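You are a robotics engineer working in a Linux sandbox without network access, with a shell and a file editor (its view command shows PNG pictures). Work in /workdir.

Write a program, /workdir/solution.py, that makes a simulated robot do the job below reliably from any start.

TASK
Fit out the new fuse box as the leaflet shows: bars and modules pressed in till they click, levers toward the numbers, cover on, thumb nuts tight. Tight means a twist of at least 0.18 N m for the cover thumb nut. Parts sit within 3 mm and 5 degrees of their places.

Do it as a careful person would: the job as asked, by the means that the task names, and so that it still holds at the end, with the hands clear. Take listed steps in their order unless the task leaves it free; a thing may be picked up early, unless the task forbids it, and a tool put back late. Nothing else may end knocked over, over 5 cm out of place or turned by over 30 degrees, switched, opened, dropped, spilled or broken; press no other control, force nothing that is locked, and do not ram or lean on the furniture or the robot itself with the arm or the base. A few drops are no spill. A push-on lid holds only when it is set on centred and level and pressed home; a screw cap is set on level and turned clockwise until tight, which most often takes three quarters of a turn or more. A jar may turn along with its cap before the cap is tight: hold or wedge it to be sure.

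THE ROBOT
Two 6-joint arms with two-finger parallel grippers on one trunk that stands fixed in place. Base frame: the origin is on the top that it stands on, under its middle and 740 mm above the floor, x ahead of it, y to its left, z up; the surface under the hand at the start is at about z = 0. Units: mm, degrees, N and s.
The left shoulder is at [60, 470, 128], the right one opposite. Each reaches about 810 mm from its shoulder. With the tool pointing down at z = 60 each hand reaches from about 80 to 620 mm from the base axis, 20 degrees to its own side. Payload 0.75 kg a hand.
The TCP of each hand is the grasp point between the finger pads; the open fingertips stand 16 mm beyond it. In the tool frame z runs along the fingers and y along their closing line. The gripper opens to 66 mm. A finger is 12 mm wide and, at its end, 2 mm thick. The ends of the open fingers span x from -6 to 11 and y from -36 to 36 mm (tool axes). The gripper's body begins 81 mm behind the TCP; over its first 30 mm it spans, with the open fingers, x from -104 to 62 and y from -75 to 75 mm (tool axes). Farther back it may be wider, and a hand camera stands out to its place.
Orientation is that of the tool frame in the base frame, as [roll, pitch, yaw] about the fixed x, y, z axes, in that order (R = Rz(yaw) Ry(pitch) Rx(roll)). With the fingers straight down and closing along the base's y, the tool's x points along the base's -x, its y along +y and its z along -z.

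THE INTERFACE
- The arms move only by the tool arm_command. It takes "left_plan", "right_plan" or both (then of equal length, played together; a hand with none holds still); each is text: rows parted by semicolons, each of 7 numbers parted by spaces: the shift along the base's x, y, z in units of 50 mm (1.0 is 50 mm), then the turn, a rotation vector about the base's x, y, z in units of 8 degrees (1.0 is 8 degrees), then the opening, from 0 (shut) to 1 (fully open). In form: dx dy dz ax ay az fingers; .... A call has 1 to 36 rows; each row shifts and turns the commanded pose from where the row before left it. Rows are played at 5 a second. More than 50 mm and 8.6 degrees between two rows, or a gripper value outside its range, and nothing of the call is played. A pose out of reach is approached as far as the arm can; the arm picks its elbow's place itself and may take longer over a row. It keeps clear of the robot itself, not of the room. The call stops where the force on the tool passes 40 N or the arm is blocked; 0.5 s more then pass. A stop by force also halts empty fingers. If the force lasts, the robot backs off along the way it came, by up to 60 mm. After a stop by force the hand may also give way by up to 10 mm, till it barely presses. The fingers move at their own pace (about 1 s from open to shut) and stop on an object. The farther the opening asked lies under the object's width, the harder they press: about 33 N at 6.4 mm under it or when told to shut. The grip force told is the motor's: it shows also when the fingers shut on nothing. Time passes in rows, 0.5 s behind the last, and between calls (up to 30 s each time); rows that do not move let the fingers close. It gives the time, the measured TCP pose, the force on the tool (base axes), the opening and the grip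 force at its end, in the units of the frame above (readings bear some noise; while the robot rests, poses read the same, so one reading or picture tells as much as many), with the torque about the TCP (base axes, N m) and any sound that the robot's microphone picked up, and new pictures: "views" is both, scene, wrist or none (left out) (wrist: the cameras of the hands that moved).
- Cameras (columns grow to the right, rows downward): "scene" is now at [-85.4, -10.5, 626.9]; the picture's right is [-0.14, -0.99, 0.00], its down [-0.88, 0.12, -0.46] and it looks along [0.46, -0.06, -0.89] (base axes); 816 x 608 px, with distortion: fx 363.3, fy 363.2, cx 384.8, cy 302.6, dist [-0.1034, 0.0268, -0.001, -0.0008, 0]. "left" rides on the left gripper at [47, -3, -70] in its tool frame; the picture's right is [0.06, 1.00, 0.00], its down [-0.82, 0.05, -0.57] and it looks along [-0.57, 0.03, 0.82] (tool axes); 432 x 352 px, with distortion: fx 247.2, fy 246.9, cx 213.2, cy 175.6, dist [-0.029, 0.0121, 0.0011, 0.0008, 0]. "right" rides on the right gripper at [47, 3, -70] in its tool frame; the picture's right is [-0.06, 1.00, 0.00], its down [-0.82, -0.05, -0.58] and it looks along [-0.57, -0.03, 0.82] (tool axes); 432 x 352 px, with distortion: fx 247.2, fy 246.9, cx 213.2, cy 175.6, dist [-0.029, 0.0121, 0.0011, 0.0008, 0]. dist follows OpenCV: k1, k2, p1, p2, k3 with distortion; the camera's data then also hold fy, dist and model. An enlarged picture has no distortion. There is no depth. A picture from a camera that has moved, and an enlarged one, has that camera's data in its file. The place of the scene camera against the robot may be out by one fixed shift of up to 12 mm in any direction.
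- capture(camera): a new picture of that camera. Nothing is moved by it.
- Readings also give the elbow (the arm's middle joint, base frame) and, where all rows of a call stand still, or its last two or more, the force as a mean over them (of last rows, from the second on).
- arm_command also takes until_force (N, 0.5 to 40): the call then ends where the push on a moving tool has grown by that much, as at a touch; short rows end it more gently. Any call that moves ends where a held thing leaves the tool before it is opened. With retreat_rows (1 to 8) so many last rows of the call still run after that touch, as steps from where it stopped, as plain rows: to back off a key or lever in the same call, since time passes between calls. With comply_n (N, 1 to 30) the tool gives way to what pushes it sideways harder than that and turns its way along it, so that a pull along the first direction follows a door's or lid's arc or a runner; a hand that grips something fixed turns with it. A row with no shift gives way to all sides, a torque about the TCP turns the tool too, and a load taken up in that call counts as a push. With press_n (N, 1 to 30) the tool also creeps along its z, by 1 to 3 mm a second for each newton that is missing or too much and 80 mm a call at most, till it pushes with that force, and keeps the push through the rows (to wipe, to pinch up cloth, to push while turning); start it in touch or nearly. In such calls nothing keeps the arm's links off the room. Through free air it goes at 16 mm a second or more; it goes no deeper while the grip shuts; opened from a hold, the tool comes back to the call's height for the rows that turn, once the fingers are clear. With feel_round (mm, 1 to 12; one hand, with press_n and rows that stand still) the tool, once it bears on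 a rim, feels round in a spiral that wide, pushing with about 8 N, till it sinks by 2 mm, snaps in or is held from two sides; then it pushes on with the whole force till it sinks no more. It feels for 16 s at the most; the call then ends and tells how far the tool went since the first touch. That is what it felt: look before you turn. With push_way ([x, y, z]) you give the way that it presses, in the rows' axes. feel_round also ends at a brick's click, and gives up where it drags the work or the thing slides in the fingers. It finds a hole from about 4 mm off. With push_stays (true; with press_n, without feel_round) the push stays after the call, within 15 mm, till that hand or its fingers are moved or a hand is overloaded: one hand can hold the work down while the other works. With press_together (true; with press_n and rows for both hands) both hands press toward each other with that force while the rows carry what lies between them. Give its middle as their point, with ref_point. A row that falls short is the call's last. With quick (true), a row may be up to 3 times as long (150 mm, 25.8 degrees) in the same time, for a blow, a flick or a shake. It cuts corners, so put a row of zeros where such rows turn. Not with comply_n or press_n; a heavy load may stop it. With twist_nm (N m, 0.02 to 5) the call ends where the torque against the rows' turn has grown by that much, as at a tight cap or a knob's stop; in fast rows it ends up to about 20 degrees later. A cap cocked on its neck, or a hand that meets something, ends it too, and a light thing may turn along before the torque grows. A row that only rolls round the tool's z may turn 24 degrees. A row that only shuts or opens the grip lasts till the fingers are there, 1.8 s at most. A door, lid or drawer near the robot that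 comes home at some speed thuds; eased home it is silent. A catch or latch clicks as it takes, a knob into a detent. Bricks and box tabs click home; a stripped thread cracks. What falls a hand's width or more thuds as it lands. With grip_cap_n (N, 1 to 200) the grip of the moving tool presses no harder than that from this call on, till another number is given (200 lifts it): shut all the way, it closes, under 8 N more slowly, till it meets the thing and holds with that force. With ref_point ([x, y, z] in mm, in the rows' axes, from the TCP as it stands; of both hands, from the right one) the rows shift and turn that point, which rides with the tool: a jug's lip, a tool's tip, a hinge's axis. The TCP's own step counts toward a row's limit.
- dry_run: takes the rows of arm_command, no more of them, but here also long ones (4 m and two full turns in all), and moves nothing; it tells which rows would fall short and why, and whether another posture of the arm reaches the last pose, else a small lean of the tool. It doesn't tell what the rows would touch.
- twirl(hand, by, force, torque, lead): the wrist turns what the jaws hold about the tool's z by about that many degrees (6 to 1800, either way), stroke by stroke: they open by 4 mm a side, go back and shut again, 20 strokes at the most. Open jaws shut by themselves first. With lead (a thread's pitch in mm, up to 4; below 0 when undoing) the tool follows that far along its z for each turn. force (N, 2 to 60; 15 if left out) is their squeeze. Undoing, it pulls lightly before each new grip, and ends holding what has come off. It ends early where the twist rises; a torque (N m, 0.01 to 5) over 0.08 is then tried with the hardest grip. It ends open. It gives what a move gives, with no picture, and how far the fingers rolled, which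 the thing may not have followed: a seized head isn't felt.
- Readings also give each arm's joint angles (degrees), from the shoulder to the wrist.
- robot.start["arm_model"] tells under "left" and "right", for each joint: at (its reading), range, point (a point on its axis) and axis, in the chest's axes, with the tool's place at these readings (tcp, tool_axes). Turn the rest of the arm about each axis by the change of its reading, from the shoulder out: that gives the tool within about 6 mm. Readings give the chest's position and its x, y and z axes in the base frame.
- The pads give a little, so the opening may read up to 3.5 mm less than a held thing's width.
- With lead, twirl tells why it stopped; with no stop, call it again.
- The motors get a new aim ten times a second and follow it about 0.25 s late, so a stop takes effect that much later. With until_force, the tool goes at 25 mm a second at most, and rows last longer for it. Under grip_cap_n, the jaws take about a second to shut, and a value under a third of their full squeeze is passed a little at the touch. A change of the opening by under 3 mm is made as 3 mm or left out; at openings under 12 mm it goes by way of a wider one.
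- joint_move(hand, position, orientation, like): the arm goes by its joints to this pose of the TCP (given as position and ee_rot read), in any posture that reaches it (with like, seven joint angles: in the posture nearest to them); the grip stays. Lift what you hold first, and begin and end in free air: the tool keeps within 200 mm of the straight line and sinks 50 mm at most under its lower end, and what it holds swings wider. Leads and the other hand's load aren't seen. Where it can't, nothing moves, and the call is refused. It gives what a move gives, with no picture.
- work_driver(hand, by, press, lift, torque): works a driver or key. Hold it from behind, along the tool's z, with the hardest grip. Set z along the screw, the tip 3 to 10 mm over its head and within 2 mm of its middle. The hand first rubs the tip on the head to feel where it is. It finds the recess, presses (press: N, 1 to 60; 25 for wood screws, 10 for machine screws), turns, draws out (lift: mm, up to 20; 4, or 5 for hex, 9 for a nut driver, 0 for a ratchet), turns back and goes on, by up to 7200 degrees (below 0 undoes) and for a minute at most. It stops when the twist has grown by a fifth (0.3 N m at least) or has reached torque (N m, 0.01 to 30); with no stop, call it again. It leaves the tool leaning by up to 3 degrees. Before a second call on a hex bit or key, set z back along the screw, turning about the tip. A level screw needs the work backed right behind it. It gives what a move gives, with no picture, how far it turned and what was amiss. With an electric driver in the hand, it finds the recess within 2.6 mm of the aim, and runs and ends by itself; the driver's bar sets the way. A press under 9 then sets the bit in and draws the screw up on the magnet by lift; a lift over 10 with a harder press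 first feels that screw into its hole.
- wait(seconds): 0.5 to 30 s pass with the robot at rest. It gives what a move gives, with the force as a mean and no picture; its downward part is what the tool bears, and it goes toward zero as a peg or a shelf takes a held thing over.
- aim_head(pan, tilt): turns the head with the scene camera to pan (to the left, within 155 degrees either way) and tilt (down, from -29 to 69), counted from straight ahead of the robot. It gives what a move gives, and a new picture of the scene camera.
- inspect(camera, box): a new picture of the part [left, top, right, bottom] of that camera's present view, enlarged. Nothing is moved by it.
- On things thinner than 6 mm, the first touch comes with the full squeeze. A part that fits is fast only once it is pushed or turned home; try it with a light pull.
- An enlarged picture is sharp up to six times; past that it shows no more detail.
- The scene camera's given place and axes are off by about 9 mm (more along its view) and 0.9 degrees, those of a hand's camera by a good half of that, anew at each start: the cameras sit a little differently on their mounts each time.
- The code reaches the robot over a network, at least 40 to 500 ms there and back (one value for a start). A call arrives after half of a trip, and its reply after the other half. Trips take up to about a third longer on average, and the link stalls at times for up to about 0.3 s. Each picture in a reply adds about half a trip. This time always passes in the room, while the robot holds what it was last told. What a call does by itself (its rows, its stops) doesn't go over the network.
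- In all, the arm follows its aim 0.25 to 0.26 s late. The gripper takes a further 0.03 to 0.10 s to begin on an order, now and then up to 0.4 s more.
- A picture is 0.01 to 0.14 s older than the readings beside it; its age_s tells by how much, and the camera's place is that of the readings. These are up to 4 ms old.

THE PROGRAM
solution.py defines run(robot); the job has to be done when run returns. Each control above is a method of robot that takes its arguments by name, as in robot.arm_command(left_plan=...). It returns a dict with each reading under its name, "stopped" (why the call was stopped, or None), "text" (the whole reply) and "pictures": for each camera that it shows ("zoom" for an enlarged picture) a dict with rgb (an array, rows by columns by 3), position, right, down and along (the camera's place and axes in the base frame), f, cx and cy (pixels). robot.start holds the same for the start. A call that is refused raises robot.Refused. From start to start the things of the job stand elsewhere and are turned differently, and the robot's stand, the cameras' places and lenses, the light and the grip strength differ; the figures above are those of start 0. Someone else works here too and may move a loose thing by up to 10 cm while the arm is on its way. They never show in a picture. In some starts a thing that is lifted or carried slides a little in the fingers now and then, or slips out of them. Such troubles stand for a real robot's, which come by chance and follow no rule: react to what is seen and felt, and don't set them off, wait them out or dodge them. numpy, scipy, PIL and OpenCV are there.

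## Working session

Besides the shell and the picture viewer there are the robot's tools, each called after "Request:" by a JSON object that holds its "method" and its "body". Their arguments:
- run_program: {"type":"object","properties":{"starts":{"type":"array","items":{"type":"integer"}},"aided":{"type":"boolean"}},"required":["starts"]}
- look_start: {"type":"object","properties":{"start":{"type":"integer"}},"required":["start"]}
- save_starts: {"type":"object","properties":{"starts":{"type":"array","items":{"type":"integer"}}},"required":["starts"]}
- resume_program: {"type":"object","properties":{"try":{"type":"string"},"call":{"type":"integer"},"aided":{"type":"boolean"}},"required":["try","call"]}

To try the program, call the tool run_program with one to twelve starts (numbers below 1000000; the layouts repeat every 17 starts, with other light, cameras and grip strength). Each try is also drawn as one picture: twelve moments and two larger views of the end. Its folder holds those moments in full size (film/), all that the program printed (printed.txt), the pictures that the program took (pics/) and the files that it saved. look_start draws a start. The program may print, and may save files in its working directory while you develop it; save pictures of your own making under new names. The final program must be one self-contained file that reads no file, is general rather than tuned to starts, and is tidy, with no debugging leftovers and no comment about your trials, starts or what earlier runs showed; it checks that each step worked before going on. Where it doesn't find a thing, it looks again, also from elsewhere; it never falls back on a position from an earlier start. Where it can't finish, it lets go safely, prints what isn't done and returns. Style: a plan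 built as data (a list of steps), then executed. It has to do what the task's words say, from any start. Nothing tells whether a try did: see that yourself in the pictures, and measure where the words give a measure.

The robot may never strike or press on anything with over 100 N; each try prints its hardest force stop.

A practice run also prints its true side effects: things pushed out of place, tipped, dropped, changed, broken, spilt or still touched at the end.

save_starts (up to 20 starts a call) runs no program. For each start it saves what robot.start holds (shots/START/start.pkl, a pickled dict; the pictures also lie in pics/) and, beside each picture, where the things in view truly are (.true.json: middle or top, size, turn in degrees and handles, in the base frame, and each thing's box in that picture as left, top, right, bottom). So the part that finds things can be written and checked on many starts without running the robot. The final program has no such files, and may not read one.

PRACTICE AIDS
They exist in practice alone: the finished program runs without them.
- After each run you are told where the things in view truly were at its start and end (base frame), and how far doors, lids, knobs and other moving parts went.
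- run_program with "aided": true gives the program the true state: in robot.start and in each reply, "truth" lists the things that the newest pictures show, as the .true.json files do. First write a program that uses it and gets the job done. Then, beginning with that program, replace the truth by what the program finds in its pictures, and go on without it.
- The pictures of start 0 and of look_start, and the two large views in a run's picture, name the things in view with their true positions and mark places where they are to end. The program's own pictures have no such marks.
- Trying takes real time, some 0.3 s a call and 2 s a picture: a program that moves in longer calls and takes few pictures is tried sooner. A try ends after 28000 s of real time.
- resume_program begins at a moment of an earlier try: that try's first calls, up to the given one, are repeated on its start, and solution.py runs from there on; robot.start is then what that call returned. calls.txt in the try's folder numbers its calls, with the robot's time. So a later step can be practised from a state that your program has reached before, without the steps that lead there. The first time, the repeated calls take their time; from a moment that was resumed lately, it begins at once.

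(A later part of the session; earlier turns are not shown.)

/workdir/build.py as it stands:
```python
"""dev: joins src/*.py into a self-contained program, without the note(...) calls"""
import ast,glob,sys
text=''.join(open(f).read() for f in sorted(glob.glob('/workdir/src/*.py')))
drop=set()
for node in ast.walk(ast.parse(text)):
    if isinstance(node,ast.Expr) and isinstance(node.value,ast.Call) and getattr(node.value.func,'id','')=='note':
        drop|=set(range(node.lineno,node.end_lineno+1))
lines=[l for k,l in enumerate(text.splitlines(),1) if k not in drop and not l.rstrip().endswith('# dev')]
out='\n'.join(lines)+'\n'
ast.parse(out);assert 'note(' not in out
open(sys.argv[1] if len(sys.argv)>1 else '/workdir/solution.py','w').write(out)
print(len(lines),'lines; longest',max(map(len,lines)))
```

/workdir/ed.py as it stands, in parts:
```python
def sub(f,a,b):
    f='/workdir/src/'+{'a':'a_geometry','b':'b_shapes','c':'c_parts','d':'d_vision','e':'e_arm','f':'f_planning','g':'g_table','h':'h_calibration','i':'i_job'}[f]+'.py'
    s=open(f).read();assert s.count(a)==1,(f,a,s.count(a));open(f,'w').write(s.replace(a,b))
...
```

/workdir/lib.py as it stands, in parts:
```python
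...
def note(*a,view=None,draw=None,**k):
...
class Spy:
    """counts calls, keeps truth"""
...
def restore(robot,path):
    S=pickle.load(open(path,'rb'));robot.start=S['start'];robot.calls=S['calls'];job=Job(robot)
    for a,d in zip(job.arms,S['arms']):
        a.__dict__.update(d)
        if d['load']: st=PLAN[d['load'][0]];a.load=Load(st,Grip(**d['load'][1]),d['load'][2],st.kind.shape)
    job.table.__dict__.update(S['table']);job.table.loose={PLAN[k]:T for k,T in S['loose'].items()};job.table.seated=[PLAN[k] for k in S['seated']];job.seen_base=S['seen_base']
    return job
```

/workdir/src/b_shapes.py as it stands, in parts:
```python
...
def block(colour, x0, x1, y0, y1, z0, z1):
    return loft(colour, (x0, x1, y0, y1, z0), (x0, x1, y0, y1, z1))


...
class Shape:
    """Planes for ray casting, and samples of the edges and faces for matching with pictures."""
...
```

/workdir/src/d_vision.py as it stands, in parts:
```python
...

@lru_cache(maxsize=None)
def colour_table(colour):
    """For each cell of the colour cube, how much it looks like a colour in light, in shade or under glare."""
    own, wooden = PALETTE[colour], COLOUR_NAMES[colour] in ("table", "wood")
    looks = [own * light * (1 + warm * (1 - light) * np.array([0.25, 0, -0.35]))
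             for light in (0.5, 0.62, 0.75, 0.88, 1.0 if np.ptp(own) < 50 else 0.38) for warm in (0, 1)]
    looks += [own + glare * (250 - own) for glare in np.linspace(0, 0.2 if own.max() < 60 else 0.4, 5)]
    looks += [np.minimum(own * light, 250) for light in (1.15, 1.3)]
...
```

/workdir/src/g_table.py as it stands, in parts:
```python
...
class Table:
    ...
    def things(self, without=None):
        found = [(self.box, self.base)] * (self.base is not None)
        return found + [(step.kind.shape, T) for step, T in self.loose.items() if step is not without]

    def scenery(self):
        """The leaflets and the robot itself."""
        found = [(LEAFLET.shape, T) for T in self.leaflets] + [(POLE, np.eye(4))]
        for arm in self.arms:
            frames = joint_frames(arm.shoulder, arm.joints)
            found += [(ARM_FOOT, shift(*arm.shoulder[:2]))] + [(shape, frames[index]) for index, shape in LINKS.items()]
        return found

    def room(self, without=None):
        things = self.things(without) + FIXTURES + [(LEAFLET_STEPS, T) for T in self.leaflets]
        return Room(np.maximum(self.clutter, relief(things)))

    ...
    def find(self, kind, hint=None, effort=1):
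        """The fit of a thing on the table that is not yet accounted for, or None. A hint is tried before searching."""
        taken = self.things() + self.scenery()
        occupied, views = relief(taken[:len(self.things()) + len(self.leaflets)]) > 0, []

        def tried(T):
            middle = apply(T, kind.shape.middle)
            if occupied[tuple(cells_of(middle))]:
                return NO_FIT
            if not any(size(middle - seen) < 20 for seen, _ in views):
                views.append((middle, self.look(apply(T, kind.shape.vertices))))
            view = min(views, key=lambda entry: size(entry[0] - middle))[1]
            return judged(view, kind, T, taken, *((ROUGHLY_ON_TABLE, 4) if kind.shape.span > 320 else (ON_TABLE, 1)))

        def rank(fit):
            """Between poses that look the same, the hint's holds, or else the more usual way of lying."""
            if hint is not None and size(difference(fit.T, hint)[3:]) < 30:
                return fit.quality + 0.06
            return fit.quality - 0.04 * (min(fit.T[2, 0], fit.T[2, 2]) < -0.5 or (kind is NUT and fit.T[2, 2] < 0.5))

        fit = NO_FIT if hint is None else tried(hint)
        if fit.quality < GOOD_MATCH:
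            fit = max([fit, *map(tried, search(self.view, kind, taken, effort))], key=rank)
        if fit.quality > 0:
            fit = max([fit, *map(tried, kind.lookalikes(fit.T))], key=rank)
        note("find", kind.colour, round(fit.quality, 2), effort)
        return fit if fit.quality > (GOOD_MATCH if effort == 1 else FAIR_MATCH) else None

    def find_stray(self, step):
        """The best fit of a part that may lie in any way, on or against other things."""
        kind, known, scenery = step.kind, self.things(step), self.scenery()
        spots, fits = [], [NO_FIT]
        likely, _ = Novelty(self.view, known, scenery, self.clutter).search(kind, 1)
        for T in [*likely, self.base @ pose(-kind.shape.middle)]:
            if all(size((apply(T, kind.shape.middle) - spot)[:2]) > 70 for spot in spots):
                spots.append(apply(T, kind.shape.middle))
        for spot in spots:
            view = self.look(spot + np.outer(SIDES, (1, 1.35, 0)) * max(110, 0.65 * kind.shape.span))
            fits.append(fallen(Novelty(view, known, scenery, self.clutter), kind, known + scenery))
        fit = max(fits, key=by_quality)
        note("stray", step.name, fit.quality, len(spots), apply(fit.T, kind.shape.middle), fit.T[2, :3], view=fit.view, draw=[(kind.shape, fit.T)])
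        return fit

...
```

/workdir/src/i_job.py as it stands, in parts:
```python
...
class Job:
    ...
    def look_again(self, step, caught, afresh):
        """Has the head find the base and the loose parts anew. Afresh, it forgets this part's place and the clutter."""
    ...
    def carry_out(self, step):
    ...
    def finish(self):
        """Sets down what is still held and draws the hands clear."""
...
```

```bash
cd /workdir && cat ed.py | head -20 && python - <<'E'
from ed import *
sub('g','''    def room(self, without=None):''','''    def ignored(self, without=None):
        """The scenery and, as the head sees less truly when it is turned aside, a berth round each known thing."""
        return self.scenery() + [(berth(shape), T) for shape, T in self.things(without) if self.pan != self.pans[0]]

    def room(self, without=None):''')
sub('g','''        taken = self.things() + self.scenery()
        occupied''','''        taken = self.things() + self.ignored()
        occupied''')
sub('g','''step.kind, self.things(step), self.scenery()
''','''step.kind, self.things(step), self.ignored(step)
''')
sub('g','''@lru_cache(maxsize=None)
def assembly''','''@lru_cache(maxsize=None)
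def berth(shape):
    return Shape([block("dark", *np.column_stack([shape.low - 14, shape.high + 14]).ravel())], 10)


@lru_cache(maxsize=None)
def assembly''')
E
grep -n "^def block" -A4 src/b_shapes.py
cat > solution.py <<'E'
import sys; sys.path.insert(0,'/workdir')
from lib import *
import traceback
def run(robot):
    robot=Spy(robot);reply=robot.start
    job=restore(robot,'/workdir/runs/043_start148/state_pre1787.pkl')
    for a in job.arms: a.reply=reply
    job.__class__=Job
    try:
        job.look_again(PLAN[11],False,False)
        for st in PLAN[11:]:
            job.carry_out(st)
        print('DONE')
    except Trouble as t: print('Stopped',t)
    except Exception: note('FAILED',traceback.format_exc());print(traceback.format_exc()[-300:])
    job.finish()
E
grep -n "def restore" -A22 lib.py; grep -n "def save" -A14 lib.py
```

```text
def sub(f,a,b):
    f='/workdir/src/'+{'a':'a_geometry','b':'b_shapes','c':'c_parts','d':'d_vision','e':'e_arm','f':'f_planning','g':'g_table','h':'h_calibration','i':'i_job'}[f]+'.py'
    s=open(f).read();assert s.count(a)==1,(f,a,s.count(a));open(f,'w').write(s.replace(a,b))
def between(f,a,b,new):
    """replaces from the start of a up to (not including) b"""
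    f='/workdir/src/'+{'a':'a_geometry','b':'b_shapes','c':'c_parts','d':'d_vision','e':'e_arm','f':'f_planning','g':'g_table','h':'h_calibration','i':'i_job'}[f]+'.py'
    s=open(f).read();assert s.count(a)==1,(f,a,s.count(a));i=s.index(a);j=len(s) if b is None else s.index(b,i+1);open(f,'w').write(s[:i]+new+s[j:])
19:def block(colour, x0, x1, y0, y1, z0, z1):
20-    return loft(colour, (x0, x1, y0, y1, z0), (x0, x1, y0, y1, z1))
21-
22-
23-def rod(colour, x, y, radius, z0, z1, sides=16):
78:def restore(robot,path):
79-    S=pickle.load(open(path,'rb'));robot.start=S['start'];robot.calls=S['calls'];job=Job(robot)
80-    for a,d in zip(job.arms,S['arms']):
81-        a.__dict__.update(d)
82-        if d['load']: st=PLAN[d['load'][0]];a.load=Load(st,Grip(**d['load'][1]),d['load'][2],st.kind.shape)
83-    job.table.__dict__.update(S['table']);job.table.loose={PLAN[k]:T for k,T in S['loose'].items()};job.table.seated=[PLAN[k] for k in S['seated']];job.seen_base=S['seen_base']
84-    return job
71:def save(job,tag):
72-    t=job.table;r=NOTE['robot']
73-    S=dict(arms=[dict(offsets=a.offsets,shoulder=a.shoulder,mount=a.mount,read_mount=a.read_mount,drift=a.drift,opening=a.opening,lead=a.lead,reply={k:v for k,v in a.reply.items() if k!='pictures'},
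74-        caught=a.caught,load=a.load and (PLAN.index(a.load.step),vars(a.load.grip),a.load.in_hand)) for a in job.arms],start=r.start,
75-        table=dict(correction=t.correction,base=t.base,leaflets=t.leaflets,clutter=t.clutter,pan=t.pan,tilt=t.tilt,pans=t.pans),loose={PLAN.index(s):T for s,T in t.loose.items()},seated=[PLAN.index(s) for s in t.seated],
76-        calls=r.calls,seen_base=getattr(job,'seen_base',None))
77-    pickle.dump(S,open(f'state_{tag}.pkl','wb'));note('STATE',tag,'call',r.calls)
78-def restore(robot,path):
79-    S=pickle.load(open(path,'rb'));robot.start=S['start'];robot.calls=S['calls'];job=Job(robot)
80-    for a,d in zip(job.arms,S['arms']):
81-        a.__dict__.update(d)
82-        if d['load']: st=PLAN[d['load'][0]];a.load=Load(st,Grip(**d['load'][1]),d['load'][2],st.kind.shape)
83-    job.table.__dict__.update(S['table']);job.table.loose={PLAN[k]:T for k,T in S['loose'].items()};job.table.seated=[PLAN[k] for k in S['seated']];job.seen_base=S['seen_base']
84-    return job
```

Request:
{"method": "resume_program", "body": {"try": "043_start148", "call": 1787, "aided": true}}

```text
start 148: the program ran to its end; ended at 3196 s after 717 calls; force stops 0; side effects: unit nut0 on the floor; unit sockets was dropped, not set down; unit heater was dropped, not set down; unit main was dropped, not set down; picture: runs/044_start148/film.png
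truly, at the start (base frame, mm): fuse box base middle [257.0, 66.0, 42.0], turned -91.0 degrees; fuse box cover middle [307.0, 355.0, 31.0], turned -90.0 degrees; neutral terminal bar middle [467.0, 396.0, 7.0], turned 21.0 degrees; earth terminal bar middle [416.0, 72.0, 7.0], turned -104.0 degrees; main switch middle [420.0, -163.0, 18.0], turned 94.0 degrees; earth leakage switch middle [443.0, -320.0, 18.0], turned 37.0 degrees; circuit breaker middle [288.0, -228.0, 37.0], turned -88.0 degrees; circuit breaker middle [244.0, -124.0, 37.0], turned -92.0 degrees; circuit breaker middle [213.0, -366.0, 37.0], turned -89.0 degrees; circuit breaker middle [311.0, -186.0, 37.0], turned -94.0 degrees; circuit breaker middle [289.0, -321.0, 37.0], turned -96.0 degrees; blank module middle [42.0, -215.0, 9.0], turned -136.0 degrees; cover thumb nut middle [396.0, -41.0, 9.0], turned 24.0 degrees; cover thumb nut middle [177.0, 295.0, 9.0], turned 30.0 degrees; fuse box leaflet middle [576.0, 127.0, 133.0], turned -90.0 degrees; stripped gear middle [220.0, -460.0, 10.0], turned -90.0 degrees
truly, at the end (base frame, mm): 
Stopped the second thumb nut is not fitted: it is not where it was seen
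```

```bash
cd /workdir && grep -n "STATE\|TROUBLE\|stray\|again\|DROP" runs/044_start148/log.txt | cut -c1-200 | head -70
```

```text
10:10 c1809 t2304 stray first thumb nut 0.56 2 [182.5 294.9  11.6] [0.1 0.  1. ]
13:13 c1811 t2304 stray second thumb nut 0.00 2 [0.  0.  8.5] [0. 0. 1.]
14:14 c1811 t2304 again 3.10 ['second thumb nut']
20:20 c1830 t2326 stray second thumb nut 0.00 2 [0.  0.  8.5] [0. 0. 1.]
21:21 c1830 t2326 again 42.00 ['second thumb nut']
27:27 c1853 t2339 stray second thumb nut 0.45 2 [ 49.5 -24.2   6.3] [0.3 0.6 0.8]
28:28 c1853 t2339 again -42.00 []
37:37 c1861 t2365 TROUBLE first thumb nut Trouble('the place is out of reach')
48:48 c1885 t2372 stray first thumb nut 0.56 3 [183.  295.4  10.4] [ 0.1 -0.   1. ]
52:52 c1888 t2372 stray second thumb nut 0.00 3 [0.  0.  8.5] [0. 0. 1.]
53:53 c1888 t2372 again 3.10 ['second thumb nut']
61:61 c1907 t2396 stray second thumb nut 0.49 4 [463.1 202.8  12.3] [0.7 0.1 0.7]
62:62 c1907 t2396 again 42.00 []
159:159 c2042 t2701 TROUBLE second thumb nut Trouble('it is not where it was seen')
169:169 c2064 t2709 stray second thumb nut 0.00 3 [0.  0.  8.5] [0. 0. 1.]
170:170 c2064 t2709 again 3.10 ['second thumb nut']
178:178 c2081 t2724 stray second thumb nut 0.49 4 [463.5 135.1  12.3] [ 0.7 -0.1  0.7]
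179:179 c2081 t2724 again 42.00 []
182:182 c2083 t2746 TROUBLE second thumb nut Trouble('it is not where it was seen')
194:194 c2106 t2753 stray second thumb nut 0.00 5 [0.  0.  8.5] [0. 0. 1.]
195:195 c2106 t2753 again 3.10 ['second thumb nut']
201:201 c2122 t2771 stray second thumb nut 0.51 2 [462.6 145.8  13.1] [ 0.3 -0.7  0.7]
202:202 c2122 t2771 again 42.00 []
205:205 c2124 t2789 TROUBLE second thumb nut Trouble('it is not where it was seen')
216:216 c2145 t2797 stray second thumb nut 0.00 4 [0.  0.  8.5] [0. 0. 1.]
217:217 c2145 t2797 again 3.10 ['second thumb nut']
224:224 c2160 t2813 stray second thumb nut 0.50 3 [466.  142.5   9.5] [ 0.7 -0.3  0.7]
225:225 c2160 t2813 again 42.00 []
226:226 c2162 t2826 again -42.00 []
229:229 c2164 t2834 TROUBLE second thumb nut Trouble('it is not where it was seen')
239:239 c2187 t2841 stray second thumb nut 0.00 3 [0.  0.  8.5] [0. 0. 1.]
240:240 c2187 t2841 again 3.10 ['second thumb nut']
248:248 c2206 t2856 stray second thumb nut 0.46 4 [466.8 125.1   8.9] [ 0.3 -0.7  0.7]
249:249 c2206 t2856 again 42.00 []
252:252 c2208 t2877 TROUBLE second thumb nut Trouble('it is not where it was seen')
262:262 c2229 t2885 stray second thumb nut 0.00 3 [0.  0.  8.5] [0. 0. 1.]
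263:263 c2229 t2885 again 3.10 ['second thumb nut']
269:269 c2246 t2899 stray second thumb nut 0.49 2 [462.9 145.2  12.8] [-0.3  0.7  0.7]
270:270 c2246 t2899 again 42.00 []
273:273 c2249 t2921 TROUBLE second thumb nut Trouble('it is not where it was seen')
284:284 c2273 t2928 stray second thumb nut 0.00 4 [0.  0.  8.5] [0. 0. 1.]
285:285 c2273 t2928 again 3.10 ['second thumb nut']
292:292 c2291 t2944 stray second thumb nut 0.49 3 [468.2 197.8   6.8] [ 0.2 -0.7  0.7]
293:293 c2291 t2944 again 42.00 []
294:294 c2293 t2958 again -42.00 []
297:297 c2295 t2967 TROUBLE second thumb nut Trouble('it is not where it was seen')
307:307 c2314 t2974 stray second thumb nut 0.00 3 [0.  0.  8.5] [0. 0. 1.]
308:308 c2314 t2974 again 3.10 ['second thumb nut']
315:315 c2334 t2990 stray second thumb nut 0.50 3 [464.  161.8  11.6] [ 0.2 -0.7  0.7]
316:316 c2334 t2990 again 42.00 []
319:319 c2336 t3012 TROUBLE second thumb nut Trouble('it is not where it was seen')
329:329 c2357 t3019 stray second thumb nut 0.00 3 [0.  0.  8.5] [0. 0. 1.]
330:330 c2357 t3019 again 3.10 ['second thumb nut']
336:336 c2375 t3035 stray second thumb nut 0.46 2 [469.4 180.5   5.8] [-0.4 -0.6  0.7]
337:337 c2375 t3035 again 42.00 []
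340:340 c2377 t3054 TROUBLE second thumb nut Trouble('it is not where it was seen')
350:350 c2397 t3061 stray second thumb nut 0.00 3 [0.  0.  8.5] [0. 0. 1.]
351:351 c2397 t3061 again 3.10 ['second thumb nut']
359:359 c2418 t3077 stray second thumb nut 0.49 4 [464.4 226.3  10.8] [0.7 0.1 0.7]
360:360 c2418 t3077 again 42.00 []
361:361 c2420 t3094 again -42.00 []
364:364 c2422 t3102 TROUBLE second thumb nut Trouble('it is not where it was seen')
374:374 c2444 t3110 stray second thumb nut 0.00 3 [0.  0.  8.5] [0. 0. 1.]
375:375 c2444 t3110 again 3.10 ['second thumb nut']
381:381 c2461 t3126 stray second thumb nut 0.47 2 [461.2 210.2  14.3] [ 0.2 -0.7  0.7]
382:382 c2461 t3126 again 42.00 []
385:385 c2463 t3146 TROUBLE second thumb nut Trouble('it is not where it was seen')
395:395 c2484 t3153 stray second thumb nut 0.00 3 [0.  0.  8.5] [0. 0. 1.]
396:396 c2484 t3153 again 3.10 ['second thumb nut']
403:403 c2500 t3168 stray second thumb nut 0.43 3 [467.9 182.8   7.3] [0.7 0.3 0.7]
```

View /workdir/runs/044_start148/film.png

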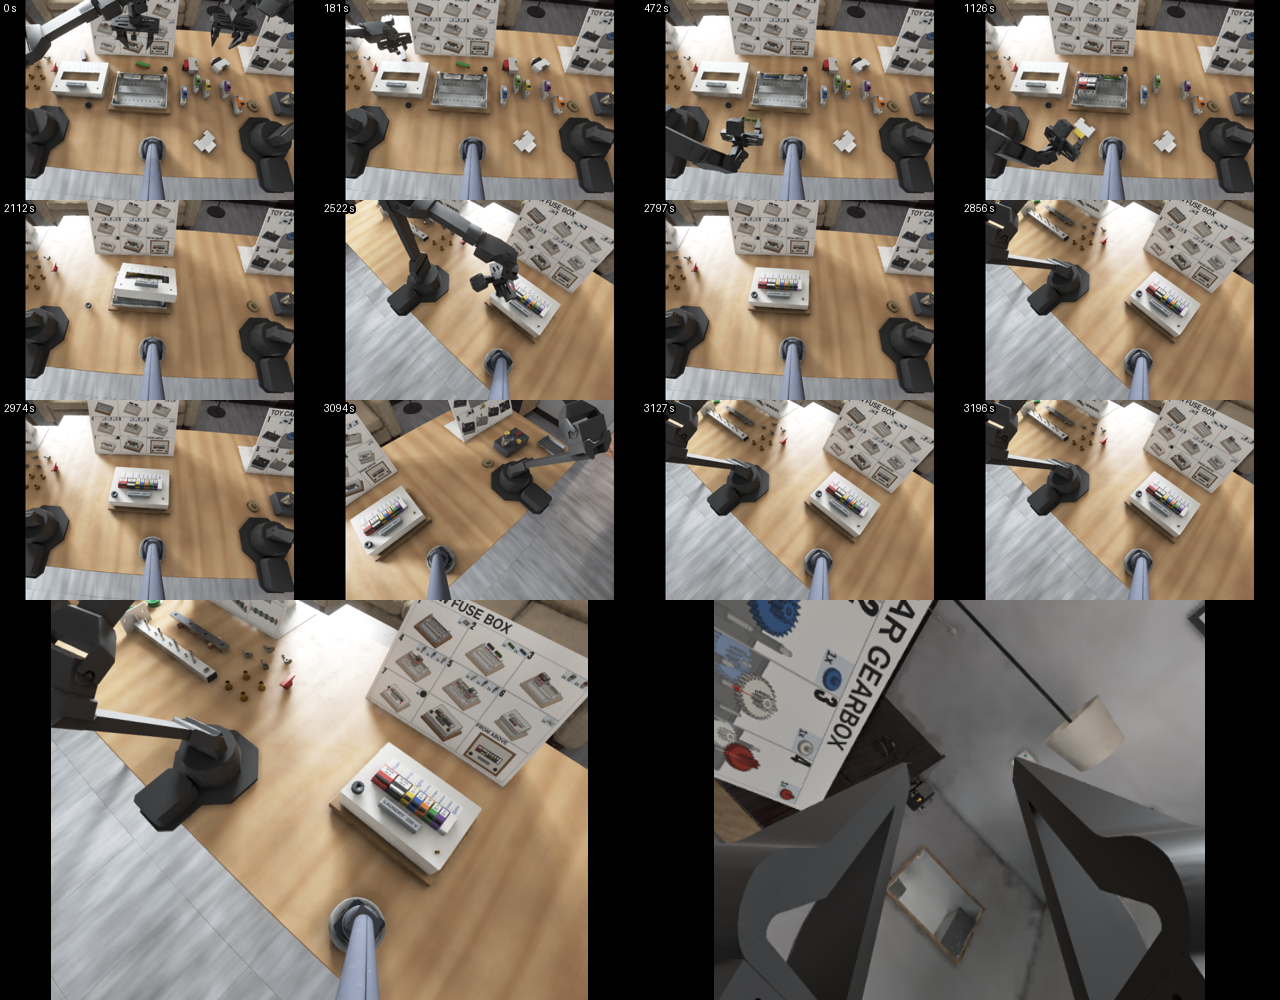

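```bash
cd /workdir && python build.py && python lint.py 120; wc -l solution.py; cp solution.py old/solution_045.py; cp -r src old/src_045; grep -n "note(\|truth\|open(\|pickle" solution.py | head; python -c "import ast;ast.parse(open('solution.py').read())"; head -40 solution.py
```

```text
2308 lines; longest 120
unused def run 2297
unused def click_in 2155
unused def lay_on 2168
unused def screw_on 2181
2308 solution.py
"""Fits out the fuse box: terminal bars, modules, cover and thumb nuts.

The job is a list of steps (PLAN). For each step the part is found by matching its shape with the pictures, brought
to its seat by as few grips as its pose and the arms' reach allow, lined up under the hand's camera and fastened.
Lengths are in millimetres and angles in degrees.
"""
import copy
import itertools
from dataclasses import dataclass, field, replace
from functools import cached_property, lru_cache

import cv2
import numpy as np
from scipy.optimize import least_squares
from scipy.spatial import ConvexHull
from scipy.spatial.transform import Rotation

RANDOM = np.random.default_rng(0)


class Trouble(Exception):
    """Something did not go as planned."""


# ---------------------------------------------------------------------------
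# Poses: 4 x 4 matrices, or stacks of them
# ---------------------------------------------------------------------------

def pose(position=(0, 0, 0), rotation=None):
    T = np.zeros(np.shape(position)[:-1] + (4, 4)) + np.eye(4)
    T[..., :3, 3] = position
    if rotation is not None:
        T[..., :3, :3] = rotation
    return T


def shift(x=0.0, y=0.0, z=0.0):
    return pose(np.stack(np.broadcast_arrays(x, y, z), -1))
```

Request:
{"method": "run_program", "body": {"starts": [152,153,154,155,156]}}

```text
start 152: the program ran to its end; ended at 1772 s after 1065 calls; force stops 0; side effects: none; picture: runs/045_start152/film.png
truly, at the start (base frame, mm): fuse box base middle [286.0, -107.0, 42.0], turned -89.0 degrees; fuse box cover middle [256.0, 198.0, 31.0], turned -117.0 degrees; neutral terminal bar middle [453.0, 271.0, 7.0], turned -29.0 degrees; earth terminal bar middle [431.0, 192.0, 7.0], turned -112.0 degrees; main switch middle [354.0, -551.0, 18.0], turned -109.0 degrees; earth leakage switch middle [546.0, -467.0, 18.0], turned 18.0 degrees; circuit breaker middle [233.0, -371.0, 37.0], turned -87.0 degrees; circuit breaker middle [193.0, -286.0, 37.0], turned -86.0 degrees; circuit breaker middle [218.0, -486.0, 37.0], turned -93.0 degrees; circuit breaker middle [317.0, -317.0, 37.0], turned -82.0 degrees; circuit breaker middle [214.0, -436.0, 37.0], turned -100.0 degrees; blank module middle [351.0, -413.0, 9.0], turned 13.0 degrees; cover thumb nut middle [436.0, 32.0, 9.0], turned -167.0 degrees; cover thumb nut middle [419.0, -328.0, 9.0], turned 142.0 degrees; fuse box leaflet middle [571.0, -63.0, 133.0], turned -90.0 degrees; stripped gear middle [220.0, -610.0, 10.0], turned -90.0 degrees
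truly, at the end (base frame, mm): fuse box base middle [285.0, -108.0, 42.0], turned -89.0 degrees; fuse box cover middle [286.0, -108.0, 62.0], turned -89.0 degrees; neutral terminal bar middle [346.0, -61.0, 48.0], turned -89.0 degrees; earth terminal bar middle [348.0, -153.0, 48.0], turned -89.0 degrees; main switch middle [284.0, -36.0, 61.0], turned -90.0 degrees; earth leakage switch middle [285.0, -72.0, 61.0], turned -89.0 degrees; circuit breaker middle [285.0, -99.0, 61.0], turned -89.0 degrees; circuit breaker middle [286.0, -117.0, 62.0], turned -89.0 degrees; circuit breaker middle [286.0, -135.0, 61.0], turned -89.0 degrees; circuit breaker middle [286.0, -153.0, 61.0], turned -89.0 degrees; circuit breaker middle [287.0, -171.0, 61.0], turned -89.0 degrees; blank module middle [287.0, -190.0, 57.0], turned -89.0 degrees; cover thumb nut middle [227.0, -207.0, 83.0], turned 1.0 degrees; cover thumb nut middle [224.0, -11.0, 83.0], turned 8.0 degrees; wing nut middle [380.0, 550.0, 11.0], turned -78.0 degrees; wing nut middle [440.0, 520.0, 11.0], turned -70.0 degrees

start 153: the program ran to its end; ended at 1805 s after 1325 calls; force stops 0; side effects: none; picture: runs/045_start153/film.png
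truly, at the start (base frame, mm): fuse box base middle [234.0, -80.0, 42.0], turned -91.0 degrees; fuse box cover middle [150.0, 215.0, 31.0], turned -86.0 degrees; neutral terminal bar middle [395.0, -48.0, 7.0], turned 124.0 degrees; earth terminal bar middle [473.0, 334.0, 7.0], turned 86.0 degrees; main switch middle [304.0, -294.0, 18.0], turned 148.0 degrees; earth leakage switch middle [391.0, -489.0, 18.0], turned 101.0 degrees; circuit breaker middle [97.0, -312.0, 37.0], turned -114.0 degrees; circuit breaker middle [200.0, -252.0, 37.0], turned -87.0 degrees; circuit breaker middle [236.0, -506.0, 37.0], turned -88.0 degrees; circuit breaker middle [197.0, -334.0, 37.0], turned -69.0 degrees; circuit breaker middle [297.0, -389.0, 37.0], turned -91.0 degrees; blank module middle [450.0, -374.0, 9.0], turned 148.0 degrees; cover thumb nut middle [350.0, 102.0, 9.0], turned 132.0 degrees; cover thumb nut middle [393.0, -138.0, 9.0], turned 147.0 degrees; fuse box leaflet middle [539.0, -55.0, 133.0], turned -90.0 degrees; line cleat middle [320.0, 375.0, 13.0], turned -84.0 degrees
truly, at the end (base frame, mm): fuse box base middle [329.0, -134.0, 42.0], turned -116.0 degrees; fuse box cover middle [329.0, -133.0, 62.0], turned -116.0 degrees; neutral terminal bar middle [405.0, -119.0, 48.0], turned -116.0 degrees; earth terminal bar middle [365.0, -202.0, 48.0], turned 64.0 degrees; main switch middle [361.0, -69.0, 61.0], turned -116.0 degrees; earth leakage switch middle [345.0, -101.0, 61.0], turned -116.0 degrees; circuit breaker middle [333.0, -126.0, 61.0], turned -116.0 degrees; circuit breaker middle [325.0, -142.0, 61.0], turned -116.0 degrees; circuit breaker middle [317.0, -159.0, 61.0], turned -116.0 degrees; circuit breaker middle [310.0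, -175.0, 61.0], turned -115.0 degrees; circuit breaker middle [302.0, -190.0, 61.0], turned -116.0 degrees; blank module middle [294.0, -206.0, 58.0], turned -116.0 degrees; cover thumb nut middle [233.0, -196.0, 83.0], turned 108.0 degrees; cover thumb nut middle [318.0, -20.0, 83.0], turned 13.0 degrees; wing nut middle [390.0, 445.0, 11.0], turned -86.0 degrees; gearbox leaflet middle [459.0, -825.0, 133.0], turned -90.0 degrees

start 154: the program ran to its end; ended at 1322 s after 895 calls; force stops 0; side effects: none; picture: runs/045_start154/film.png
truly, at the start (base frame, mm): fuse box base middle [285.0, -239.0, 42.0], turned -87.0 degrees; fuse box cover middle [171.0, 57.0, 31.0], turned -80.0 degrees; neutral terminal bar middle [390.0, 12.0, 7.0], turned 21.0 degrees; earth terminal bar middle [411.0, 165.0, 7.0], turned 23.0 degrees; main switch middle [550.0, -630.0, 18.0], turned -101.0 degrees; earth leakage switch middle [369.0, -541.0, 37.0], turned -91.0 degrees; circuit breaker middle [263.0, -518.0, 37.0], turned -105.0 degrees; circuit breaker middle [273.0, -428.0, 37.0], turned -77.0 degrees; circuit breaker middle [353.0, -664.0, 37.0], turned -109.0 degrees; circuit breaker middle [265.0, -475.0, 37.0], turned -90.0 degrees; circuit breaker middle [190.0, -605.0, 37.0], turned -64.0 degrees; blank module middle [422.0, -347.0, 9.0], turned 5.0 degrees; cover thumb nut middle [353.0, -433.0, 9.0], turned -174.0 degrees; cover thumb nut middle [427.0, -468.0, 9.0], turned -31.0 degrees; wing nut middle [380.0, 400.0, 11.0], turned -78.0 degrees; wing nut middle [440.0, 370.0, 11.0], turned -70.0 degrees
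truly, at the end (base frame, mm): fuse box base middle [286.0, -240.0, 42.0], turned -87.0 degrees; fuse box cover middle [286.0, -239.0, 62.0], turned -87.0 degrees; main switch middle [282.0, -168.0, 61.0], turned -87.0 degrees; earth leakage switch middle [284.0, -204.0, 61.0], turned -87.0 degrees; circuit breaker middle [285.0, -231.0, 61.0], turned -87.0 degrees; circuit breaker middle [286.0, -249.0, 61.0], turned -87.0 degrees; circuit breaker middle [287.0, -267.0, 62.0], turned -87.0 degrees; circuit breaker middle [288.0, -285.0, 62.0], turned -87.0 degrees; circuit breaker middle [289.0, -302.0, 62.0], turned -87.0 degrees; blank module middle [290.0, -321.0, 58.0], turned -87.0 degrees; cover thumb nut middle [230.0, -340.0, 83.0], turned 12.0 degrees; cover thumb nut middle [221.0, -144.0, 83.0], turned -95.0 degrees; pulley bracket leaflet middle [589.0, 600.0, 133.0], turned -90.0 degrees; keeper bar middle [350.0, 600.0, 18.0], turned -90.0 degrees; wooden bar rest middle [350.0, 600.0, 7.0], turned -90.0 degrees; wing nut middle [380.0, 400.0, 11.0], turned -78.0 degrees

start 155: the program ran to its end; ended at 2357 s after 1584 calls; force stops 0; side effects: unit nut1 on the floor; picture: runs/045_start155/film.png
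truly, at the start (base frame, mm): fuse box base middle [246.0, -49.0, 42.0], turned -83.0 degrees; fuse box cover middle [236.0, 257.0, 31.0], turned 37.0 degrees; neutral terminal bar middle [472.0, 241.0, 7.0], turned -132.0 degrees; earth terminal bar middle [496.0, 314.0, 7.0], turned -5.0 degrees; main switch middle [455.0, -331.0, 18.0], turned -174.0 degrees; earth leakage switch middle [167.0, -260.0, 18.0], turned -3.0 degrees; circuit breaker middle [318.0, -323.0, 37.0], turned -113.0 degrees; circuit breaker middle [305.0, -234.0, 37.0], turned -96.0 degrees; circuit breaker middle [261.0, -467.0, 37.0], turned -75.0 degrees; circuit breaker middle [265.0, -275.0, 37.0], turned -90.0 degrees; circuit breaker middle [222.0, -405.0, 37.0], turned -79.0 degrees; blank module middle [380.0, -451.0, 9.0], turned 31.0 degrees; cover thumb nut middle [431.0, 91.0, 9.0], turned -120.0 degrees; cover thumb nut middle [395.0, 13.0, 9.0], turned 178.0 degrees; fuse box leaflet middle [578.0, -19.0, 133.0], turned -90.0 degrees; stripped gear middle [220.0, -560.0, 10.0], turned -90.0 degrees
truly, at the end (base frame, mm): fuse box base middle [246.0, -50.0, 42.0], turned -83.0 degrees; fuse box cover middle [246.0, -50.0, 62.0], turned -83.0 degrees; neutral terminal bar middle [301.0, 3.0, 48.0], turned 97.0 degrees; earth terminal bar middle [312.0, -88.0, 48.0], turned 97.0 degrees; main switch middle [237.0, 21.0, 61.0], turned -83.0 degrees; earth leakage switch middle [241.0, -15.0, 61.0], turned -83.0 degrees; circuit breaker middle [244.0, -41.0, 61.0], turned -83.0 degrees; circuit breaker middle [247.0, -59.0, 61.0], turned -83.0 degrees; circuit breaker middle [249.0, -78.0, 61.0], turned -83.0 degrees; circuit breaker middle [251.0, -95.0, 62.0], turned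 -83.0 degrees; circuit breaker middle [254.0, -113.0, 61.0], turned -82.0 degrees; blank module middle [256.0, -131.0, 57.0], turned -82.0 degrees; cover thumb nut middle [174.0, 40.0, 83.0], turned 8.0 degrees; cover thumb nut middle [-981.0, -820.0, -731.0], turned -48.0 degrees; gearbox leaflet middle [509.0, -775.0, 133.0], turned -90.0 degrees; gearbox thumb nut middle [270.0, -752.0, 53.0], turned -90.0 degrees
Stopped: the second thumb nut is not fitted: it is not where it was seen. Not done: second thumb nut.

start 156: the program ran to its end; ended at 1619 s after 963 calls; force stops 0; side effects: none; picture: runs/045_start156/film.png
truly, at the start (base frame, mm): fuse box base middle [208.0, -95.0, 42.0], turned 93.0 degrees; fuse box cover middle [211.0, 232.0, 31.0], turned 102.0 degrees; neutral terminal bar middle [411.0, 156.0, 7.0], turned -94.0 degrees; earth terminal bar middle [463.0, 266.0, 7.0], turned -16.0 degrees; main switch middle [381.0, -98.0, 18.0], turned 3.0 degrees; earth leakage switch middle [381.0, -512.0, 18.0], turned -30.0 degrees; circuit breaker middle [282.0, -365.0, 37.0], turned -96.0 degrees; circuit breaker middle [281.0, -270.0, 37.0], turned -83.0 degrees; circuit breaker middle [220.0, -469.0, 37.0], turned -82.0 degrees; circuit breaker middle [178.0, -289.0, 37.0], turned -92.0 degrees; circuit breaker middle [318.0, -420.0, 37.0], turned -72.0 degrees; blank module middle [479.0, -384.0, 9.0], turned 23.0 degrees; cover thumb nut middle [360.0, -294.0, 9.0], turned -137.0 degrees; cover thumb nut middle [370.0, 65.0, 9.0], turned 123.0 degrees; fuse box leaflet middle [584.0, -64.0, 133.0], turned -91.0 degrees; stripped gear middle [220.0, -610.0, 10.0], turned -90.0 degrees
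truly, at the end (base frame, mm): fuse box base middle [208.0, -95.0, 42.0], turned 93.0 degrees; fuse box cover middle [207.0, -94.0, 62.0], turned 93.0 degrees; neutral terminal bar middle [148.0, -144.0, 48.0], turned -87.0 degrees; main switch middle [211.0, -167.0, 61.0], turned 93.0 degrees; earth leakage switch middle [209.0, -131.0, 61.0], turned 93.0 degrees; circuit breaker middle [208.0, -104.0, 61.0], turned 93.0 degrees; circuit breaker middle [207.0, -86.0, 61.0], turned 93.0 degrees; circuit breaker middle [206.0, -68.0, 61.0], turned 93.0 degrees; circuit breaker middle [206.0, -50.0, 62.0], turned 93.0 degrees; circuit breaker middle [205.0, -32.0, 61.0], turned 93.0 degrees; blank module middle [204.0, -15.0, 57.0], turned 93.0 degrees; cover thumb nut middle [272.0, -190.0, 83.0], turned 116.0 degrees; cover thumb nut middle [263.0, 6.0, 83.0], turned -86.0 degrees; wing nut middle [380.0, 550.0, 11.0], turned -78.0 degrees; wing nut middle [440.0, 520.0, 11.0], turned -70.0 degrees; wing nut middle [380.0, 475.0, 11.0], turned -98.0 degrees
```

View /workdir/runs/045_start153/film.png

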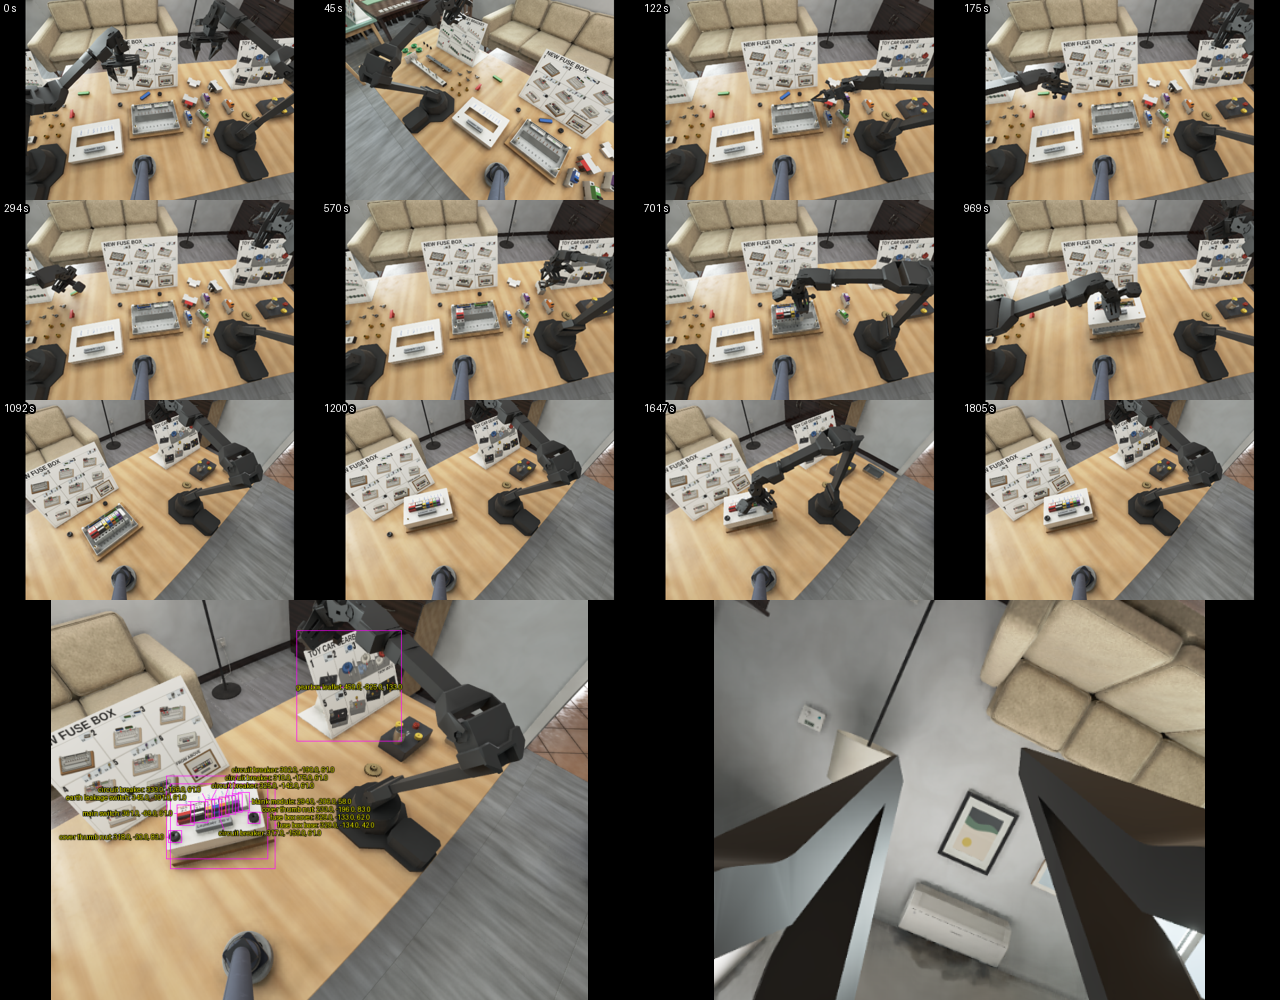

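View /workdir/runs/045_start155/film.png

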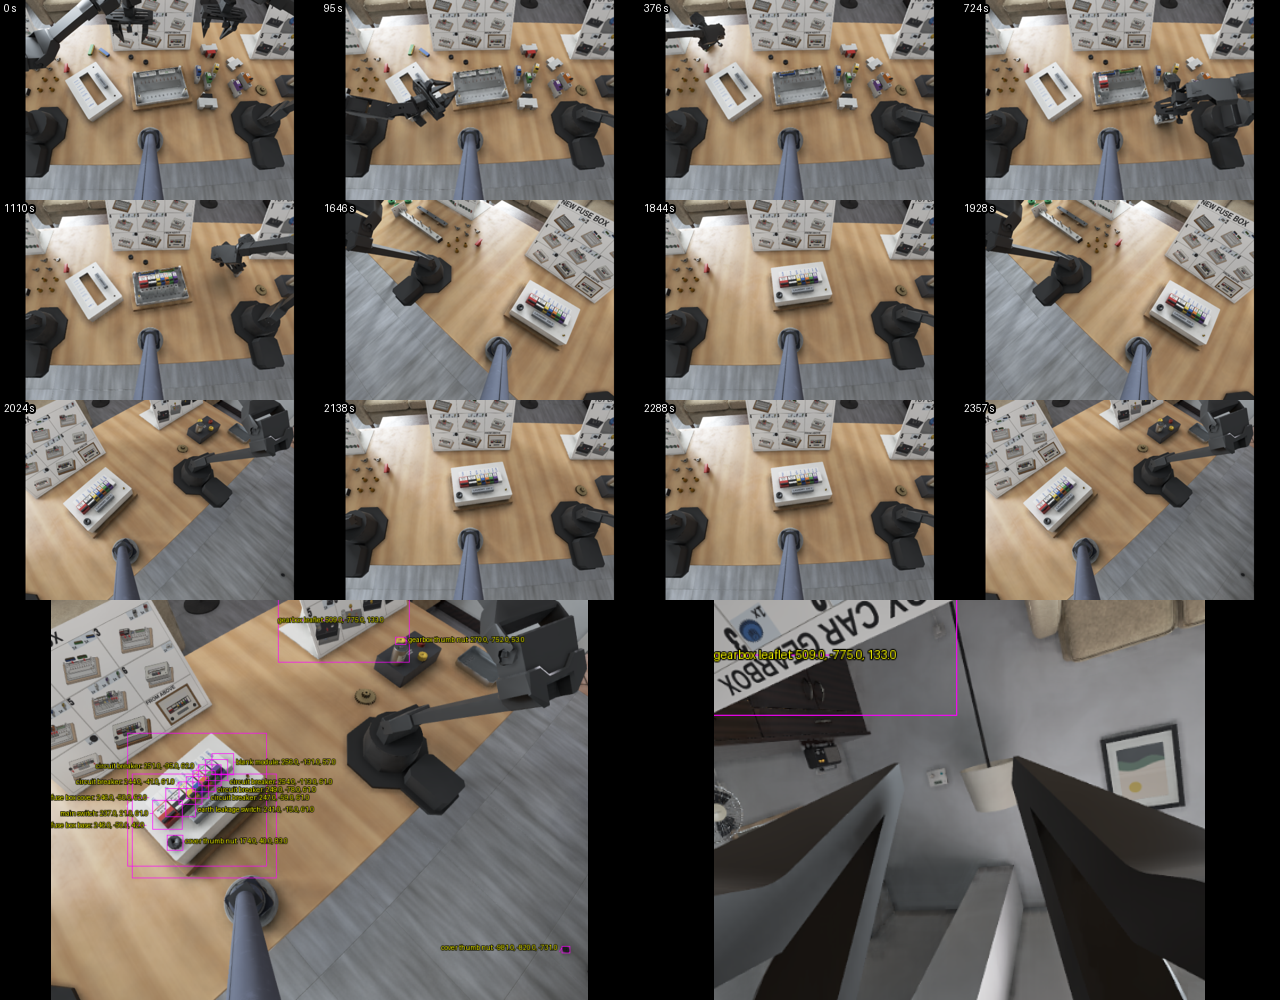

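```bash
cd /workdir; ls runs/045_start153 runs/045_start153/pics | head -20; ls runs/045_start153/pics | wc -l; sed -n 100,106p runs/045_start153/calls.txt | cut -c1-300; grep -c . runs/045_start153/calls.txt; grep -i "stop" runs/045_start153/calls.txt | cut -c1-220 | head -40
```

```text
runs/045_start153:
calls.txt
film
film.png
pics
printed.txt
solution.py

runs/045_start153/pics:
000_left.json
000_left.png
000_right.json
000_right.png
000_scene.json
000_scene.png
004_zoom.json
004_zoom.png
005_zoom.json
005_zoom.png
006_zoom.json
1144
100 144.1 s inspect
101 144.7 s inspect
102 145.3 s inspect
103 146.1 s inspect
104 146.6 s inspect
105 147.3 s inspect
106 147.6 s inspect
1325
```

```bash
cd /workdir && awk '$2>940 && $2<1230' runs/045_start153/calls.txt | awk '{printf "%s:%s:%s ", $1,$2,substr($4,1,4)} END{print ""}' | fold -w 220; ls runs/045_start153/pics/*.png | sed 's/.*\///' | sort -n | awk -F_ '$1>0' | tr '\n' ' ' | cut -c1-100; python - <<'E'
import json,glob
f=sorted(glob.glob('/workdir/runs/045_start153/pics/*.json'))[300];print(f,open(f).read()[:900])
E
cat mont.py
```

```text
801:940.8:arm_ 802:942.2:arm_ 803:942.2:insp 804:943.6:arm_ 805:943.7:insp 806:946.1:arm_ 807:946.2:insp 808:947.8:arm_ 809:949.1:arm_ 810:949.2:insp 811:952.4:arm_ 812:952.5:insp 813:954.0:arm_ 814:959.6:arm_ 815:959.7:
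insp 816:959.8:insp 817:961.6:insp 818:961.7:insp 819:962.3:insp 820:968.9:arm_ 821:968.9:insp 822:970.6:arm_ 823:970.6:insp 824:972.2:arm_ 825:972.3:insp 826:973.7:arm_ 827:973.7:insp 828:976.3:arm_ 829:976.3:insp 830:9
77.9:arm_ 831:979.3:arm_ 832:979.3:insp 833:980.8:arm_ 834:980.8:insp 835:982.2:arm_ 836:982.2:insp 837:985.1:arm_ 838:985.2:insp 839:986.8:arm_ 840:988.1:arm_ 841:988.2:insp 842:989.5:arm_ 843:989.6:insp 844:991.9:arm_ 
845:991.9:insp 846:993.5:arm_ 847:994.9:arm_ 848:994.9:insp 849:996.3:arm_ 850:996.3:insp 851:999.5:arm_ 852:999.5:insp 853:1001.1:arm_ 854:1002.4:arm_ 855:1002.5:insp 856:1003.8:arm_ 857:1003.9:insp 858:1007.5:arm_ 859:
1007.5:insp 860:1009.1:arm_ 861:1010.4:arm_ 862:1010.5:insp 863:1011.9:arm_ 864:1011.9:insp 865:1013.3:arm_ 866:1013.3:insp 867:1014.7:arm_ 868:1014.8:insp 869:1018.4:arm_ 870:1018.4:insp 871:1020.0:arm_ 872:1025.6:arm_ 
873:1025.6:insp 874:1025.7:insp 875:1027.4:insp 876:1027.5:insp 877:1028.1:insp 878:1034.5:arm_ 879:1034.5:insp 880:1036.0:arm_ 881:1036.0:insp 882:1037.6:arm_ 883:1037.7:insp 884:1039.0:arm_ 885:1039.1:insp 886:1041.7:a
rm_ 887:1041.8:insp 888:1043.3:arm_ 889:1044.7:arm_ 890:1044.8:insp 891:1046.1:arm_ 892:1046.2:insp 893:1049.8:arm_ 894:1049.8:insp 895:1051.4:arm_ 896:1052.8:arm_ 897:1052.8:insp 898:1054.2:arm_ 899:1054.2:insp 900:1056
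.8:arm_ 901:1056.8:insp 902:1058.4:arm_ 903:1059.8:arm_ 904:1059.8:insp 905:1063.1:arm_ 906:1063.1:insp 907:1064.7:arm_ 908:1066.0:arm_ 909:1066.1:insp 910:1067.5:arm_ 911:1067.5:insp 912:1070.1:arm_ 913:1070.2:insp 914:
1071.7:arm_ 915:1073.1:arm_ 916:1073.2:insp 917:1074.5:arm_ 918:1074.6:insp 919:1076.0:arm_ 920:1076.0:insp 921:1078.3:arm_ 922:1078.3:insp 923:1079.9:arm_ 924:1085.6:arm_ 925:1085.7:insp 926:1085.8:insp 927:1087.5:insp 
928:1087.6:insp 929:1088.1:insp 930:1090.3:aim_ 931:1090.4:insp 932:1092.5:aim_ 933:1092.6:insp 934:1098.6:arm_ 935:1098.7:insp 936:1100.5:arm_ 937:1100.5:insp 938:1101.9:arm_ 939:1102.0:insp 940:1104.8:arm_ 941:1104.8:i
nsp 942:1106.4:arm_ 943:1107.6:arm_ 944:1107.6:insp 945:1109.0:arm_ 946:1109.1:insp 947:1111.6:arm_ 948:1111.7:insp 949:1113.2:arm_ 950:1114.6:arm_ 951:1114.6:insp 952:1116.0:arm_ 953:1116.1:insp 954:1118.6:arm_ 955:1118
.7:insp 956:1120.2:arm_ 957:1121.6:arm_ 958:1121.7:insp 959:1123.1:arm_ 960:1123.2:insp 961:1125.9:arm_ 962:1125.9:insp 963:1127.5:arm_ 964:1128.8:arm_ 965:1128.9:insp 966:1130.3:arm_ 967:1130.3:insp 968:1131.7:arm_ 969:
1131.7:insp 970:1133.1:arm_ 971:1133.2:insp 972:1135.8:arm_ 973:1135.9:insp 974:1137.7:arm_ 975:1138.6:arm_ 976:1138.8:insp 977:1140.3:arm_ 978:1141.5:arm_ 979:1142.2:arm_ 980:1142.3:insp 981:1143.4:arm_ 982:1149.0:arm_ 
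983:1155.6:arm_ 984:1155.7:insp 985:1157.8:arm_ 986:1157.8:insp 987:1159.5:arm_ 988:1160.6:arm_ 989:1160.7:insp 990:1162.0:arm_ 991:1162.1:insp 992:1163.5:arm_ 993:1163.5:insp 994:1165.2:arm_ 995:1165.2:insp 996:1169.3:a
rm_ 997:1169.4:insp 998:1171.3:arm_ 999:1171.3:insp 1000:1172.6:arm_ 1001:1172.7:insp 1002:1175.1:arm_ 1003:1175.1:insp 1004:1176.6:arm_ 1005:1177.9:arm_ 1006:1179.5:arm_ 1007:1180.7:arm_ 1008:1182.2:arm_ 1009:1183.2:arm
_ 1010:1187.7:arm_ 1011:1189.2:aim_ 1012:1189.2:insp 1013:1189.4:insp 1014:1191.6:insp 1015:1192.2:insp 1016:1193.3:insp 1017:1193.8:insp 1018:1194.4:insp 1019:1194.9:insp 1020:1196.1:insp 1021:1196.2:insp 1022:1198.3:ai
m_ 1023:1198.4:insp 1024:1200.5:aim_ 1025:1200.7:insp 1026:1206.2:arm_ 1027:1206.2:insp 1028:1208.1:arm_ 1029:1209.7:arm_ 1030:1210.7:arm_ 1031:1211.8:arm_ 1032:1213.0:arm_ 1033:1213.8:arm_ 1034:1213.8:insp 1035:1214.9:a
rm_ 1036:1217.8:arm_ 1037:1217.8:insp 1038:1219.9:arm_ 1039:1220.0:insp 1040:1221.5:arm_ 1041:1221.5:insp 1042:1222.9:arm_ 1043:1222.9:insp 1044:1224.4:arm_ 1045:1224.5:insp 1046:1226.0:arm_ 1047:1226.0:insp 
004_zoom.png 005_zoom.png 006_zoom.png 007_zoom.png 008_zoom.png 009_zoom.png 011_zoom.png 012_zoom.
/workdir/runs/045_start153/pics/360_zoom.json {"position": [447.2, -353.5, 131.0], "right": [0.7319, 0.6754, 0.0905], "down": [-0.1182, -0.005, 0.9929], "along": [0.6711, -0.7374, 0.0762], "f": 240.5, "cx": 215.1, "cy": 174.8, "age_s": 0.098}
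import sys,cv2,numpy as np
def mont(files,out,cols=2,scale=1.0):
    ims=[cv2.imread(f) if isinstance(f,str) else f for f in files]
    ims=[cv2.resize(i,None,fx=scale,fy=scale,interpolation=cv2.INTER_AREA if scale<1 else cv2.INTER_CUBIC) for i in ims]
    h=max(i.shape[0] for i in ims);w=max(i.shape[1] for i in ims)
    rows=(len(ims)+cols-1)//cols
    M=np.zeros((rows*h,cols*w,3),np.uint8)
    for k,i in enumerate(ims):
        M[k//cols*h:k//cols*h+i.shape[0],k%cols*w:k%cols*w+i.shape[1]]=i
    cv2.imwrite(out,M)
if __name__=='__main__':
    mont(sys.argv[4:],sys.argv[1],int(sys.argv[2]),float(sys.argv[3]))
```

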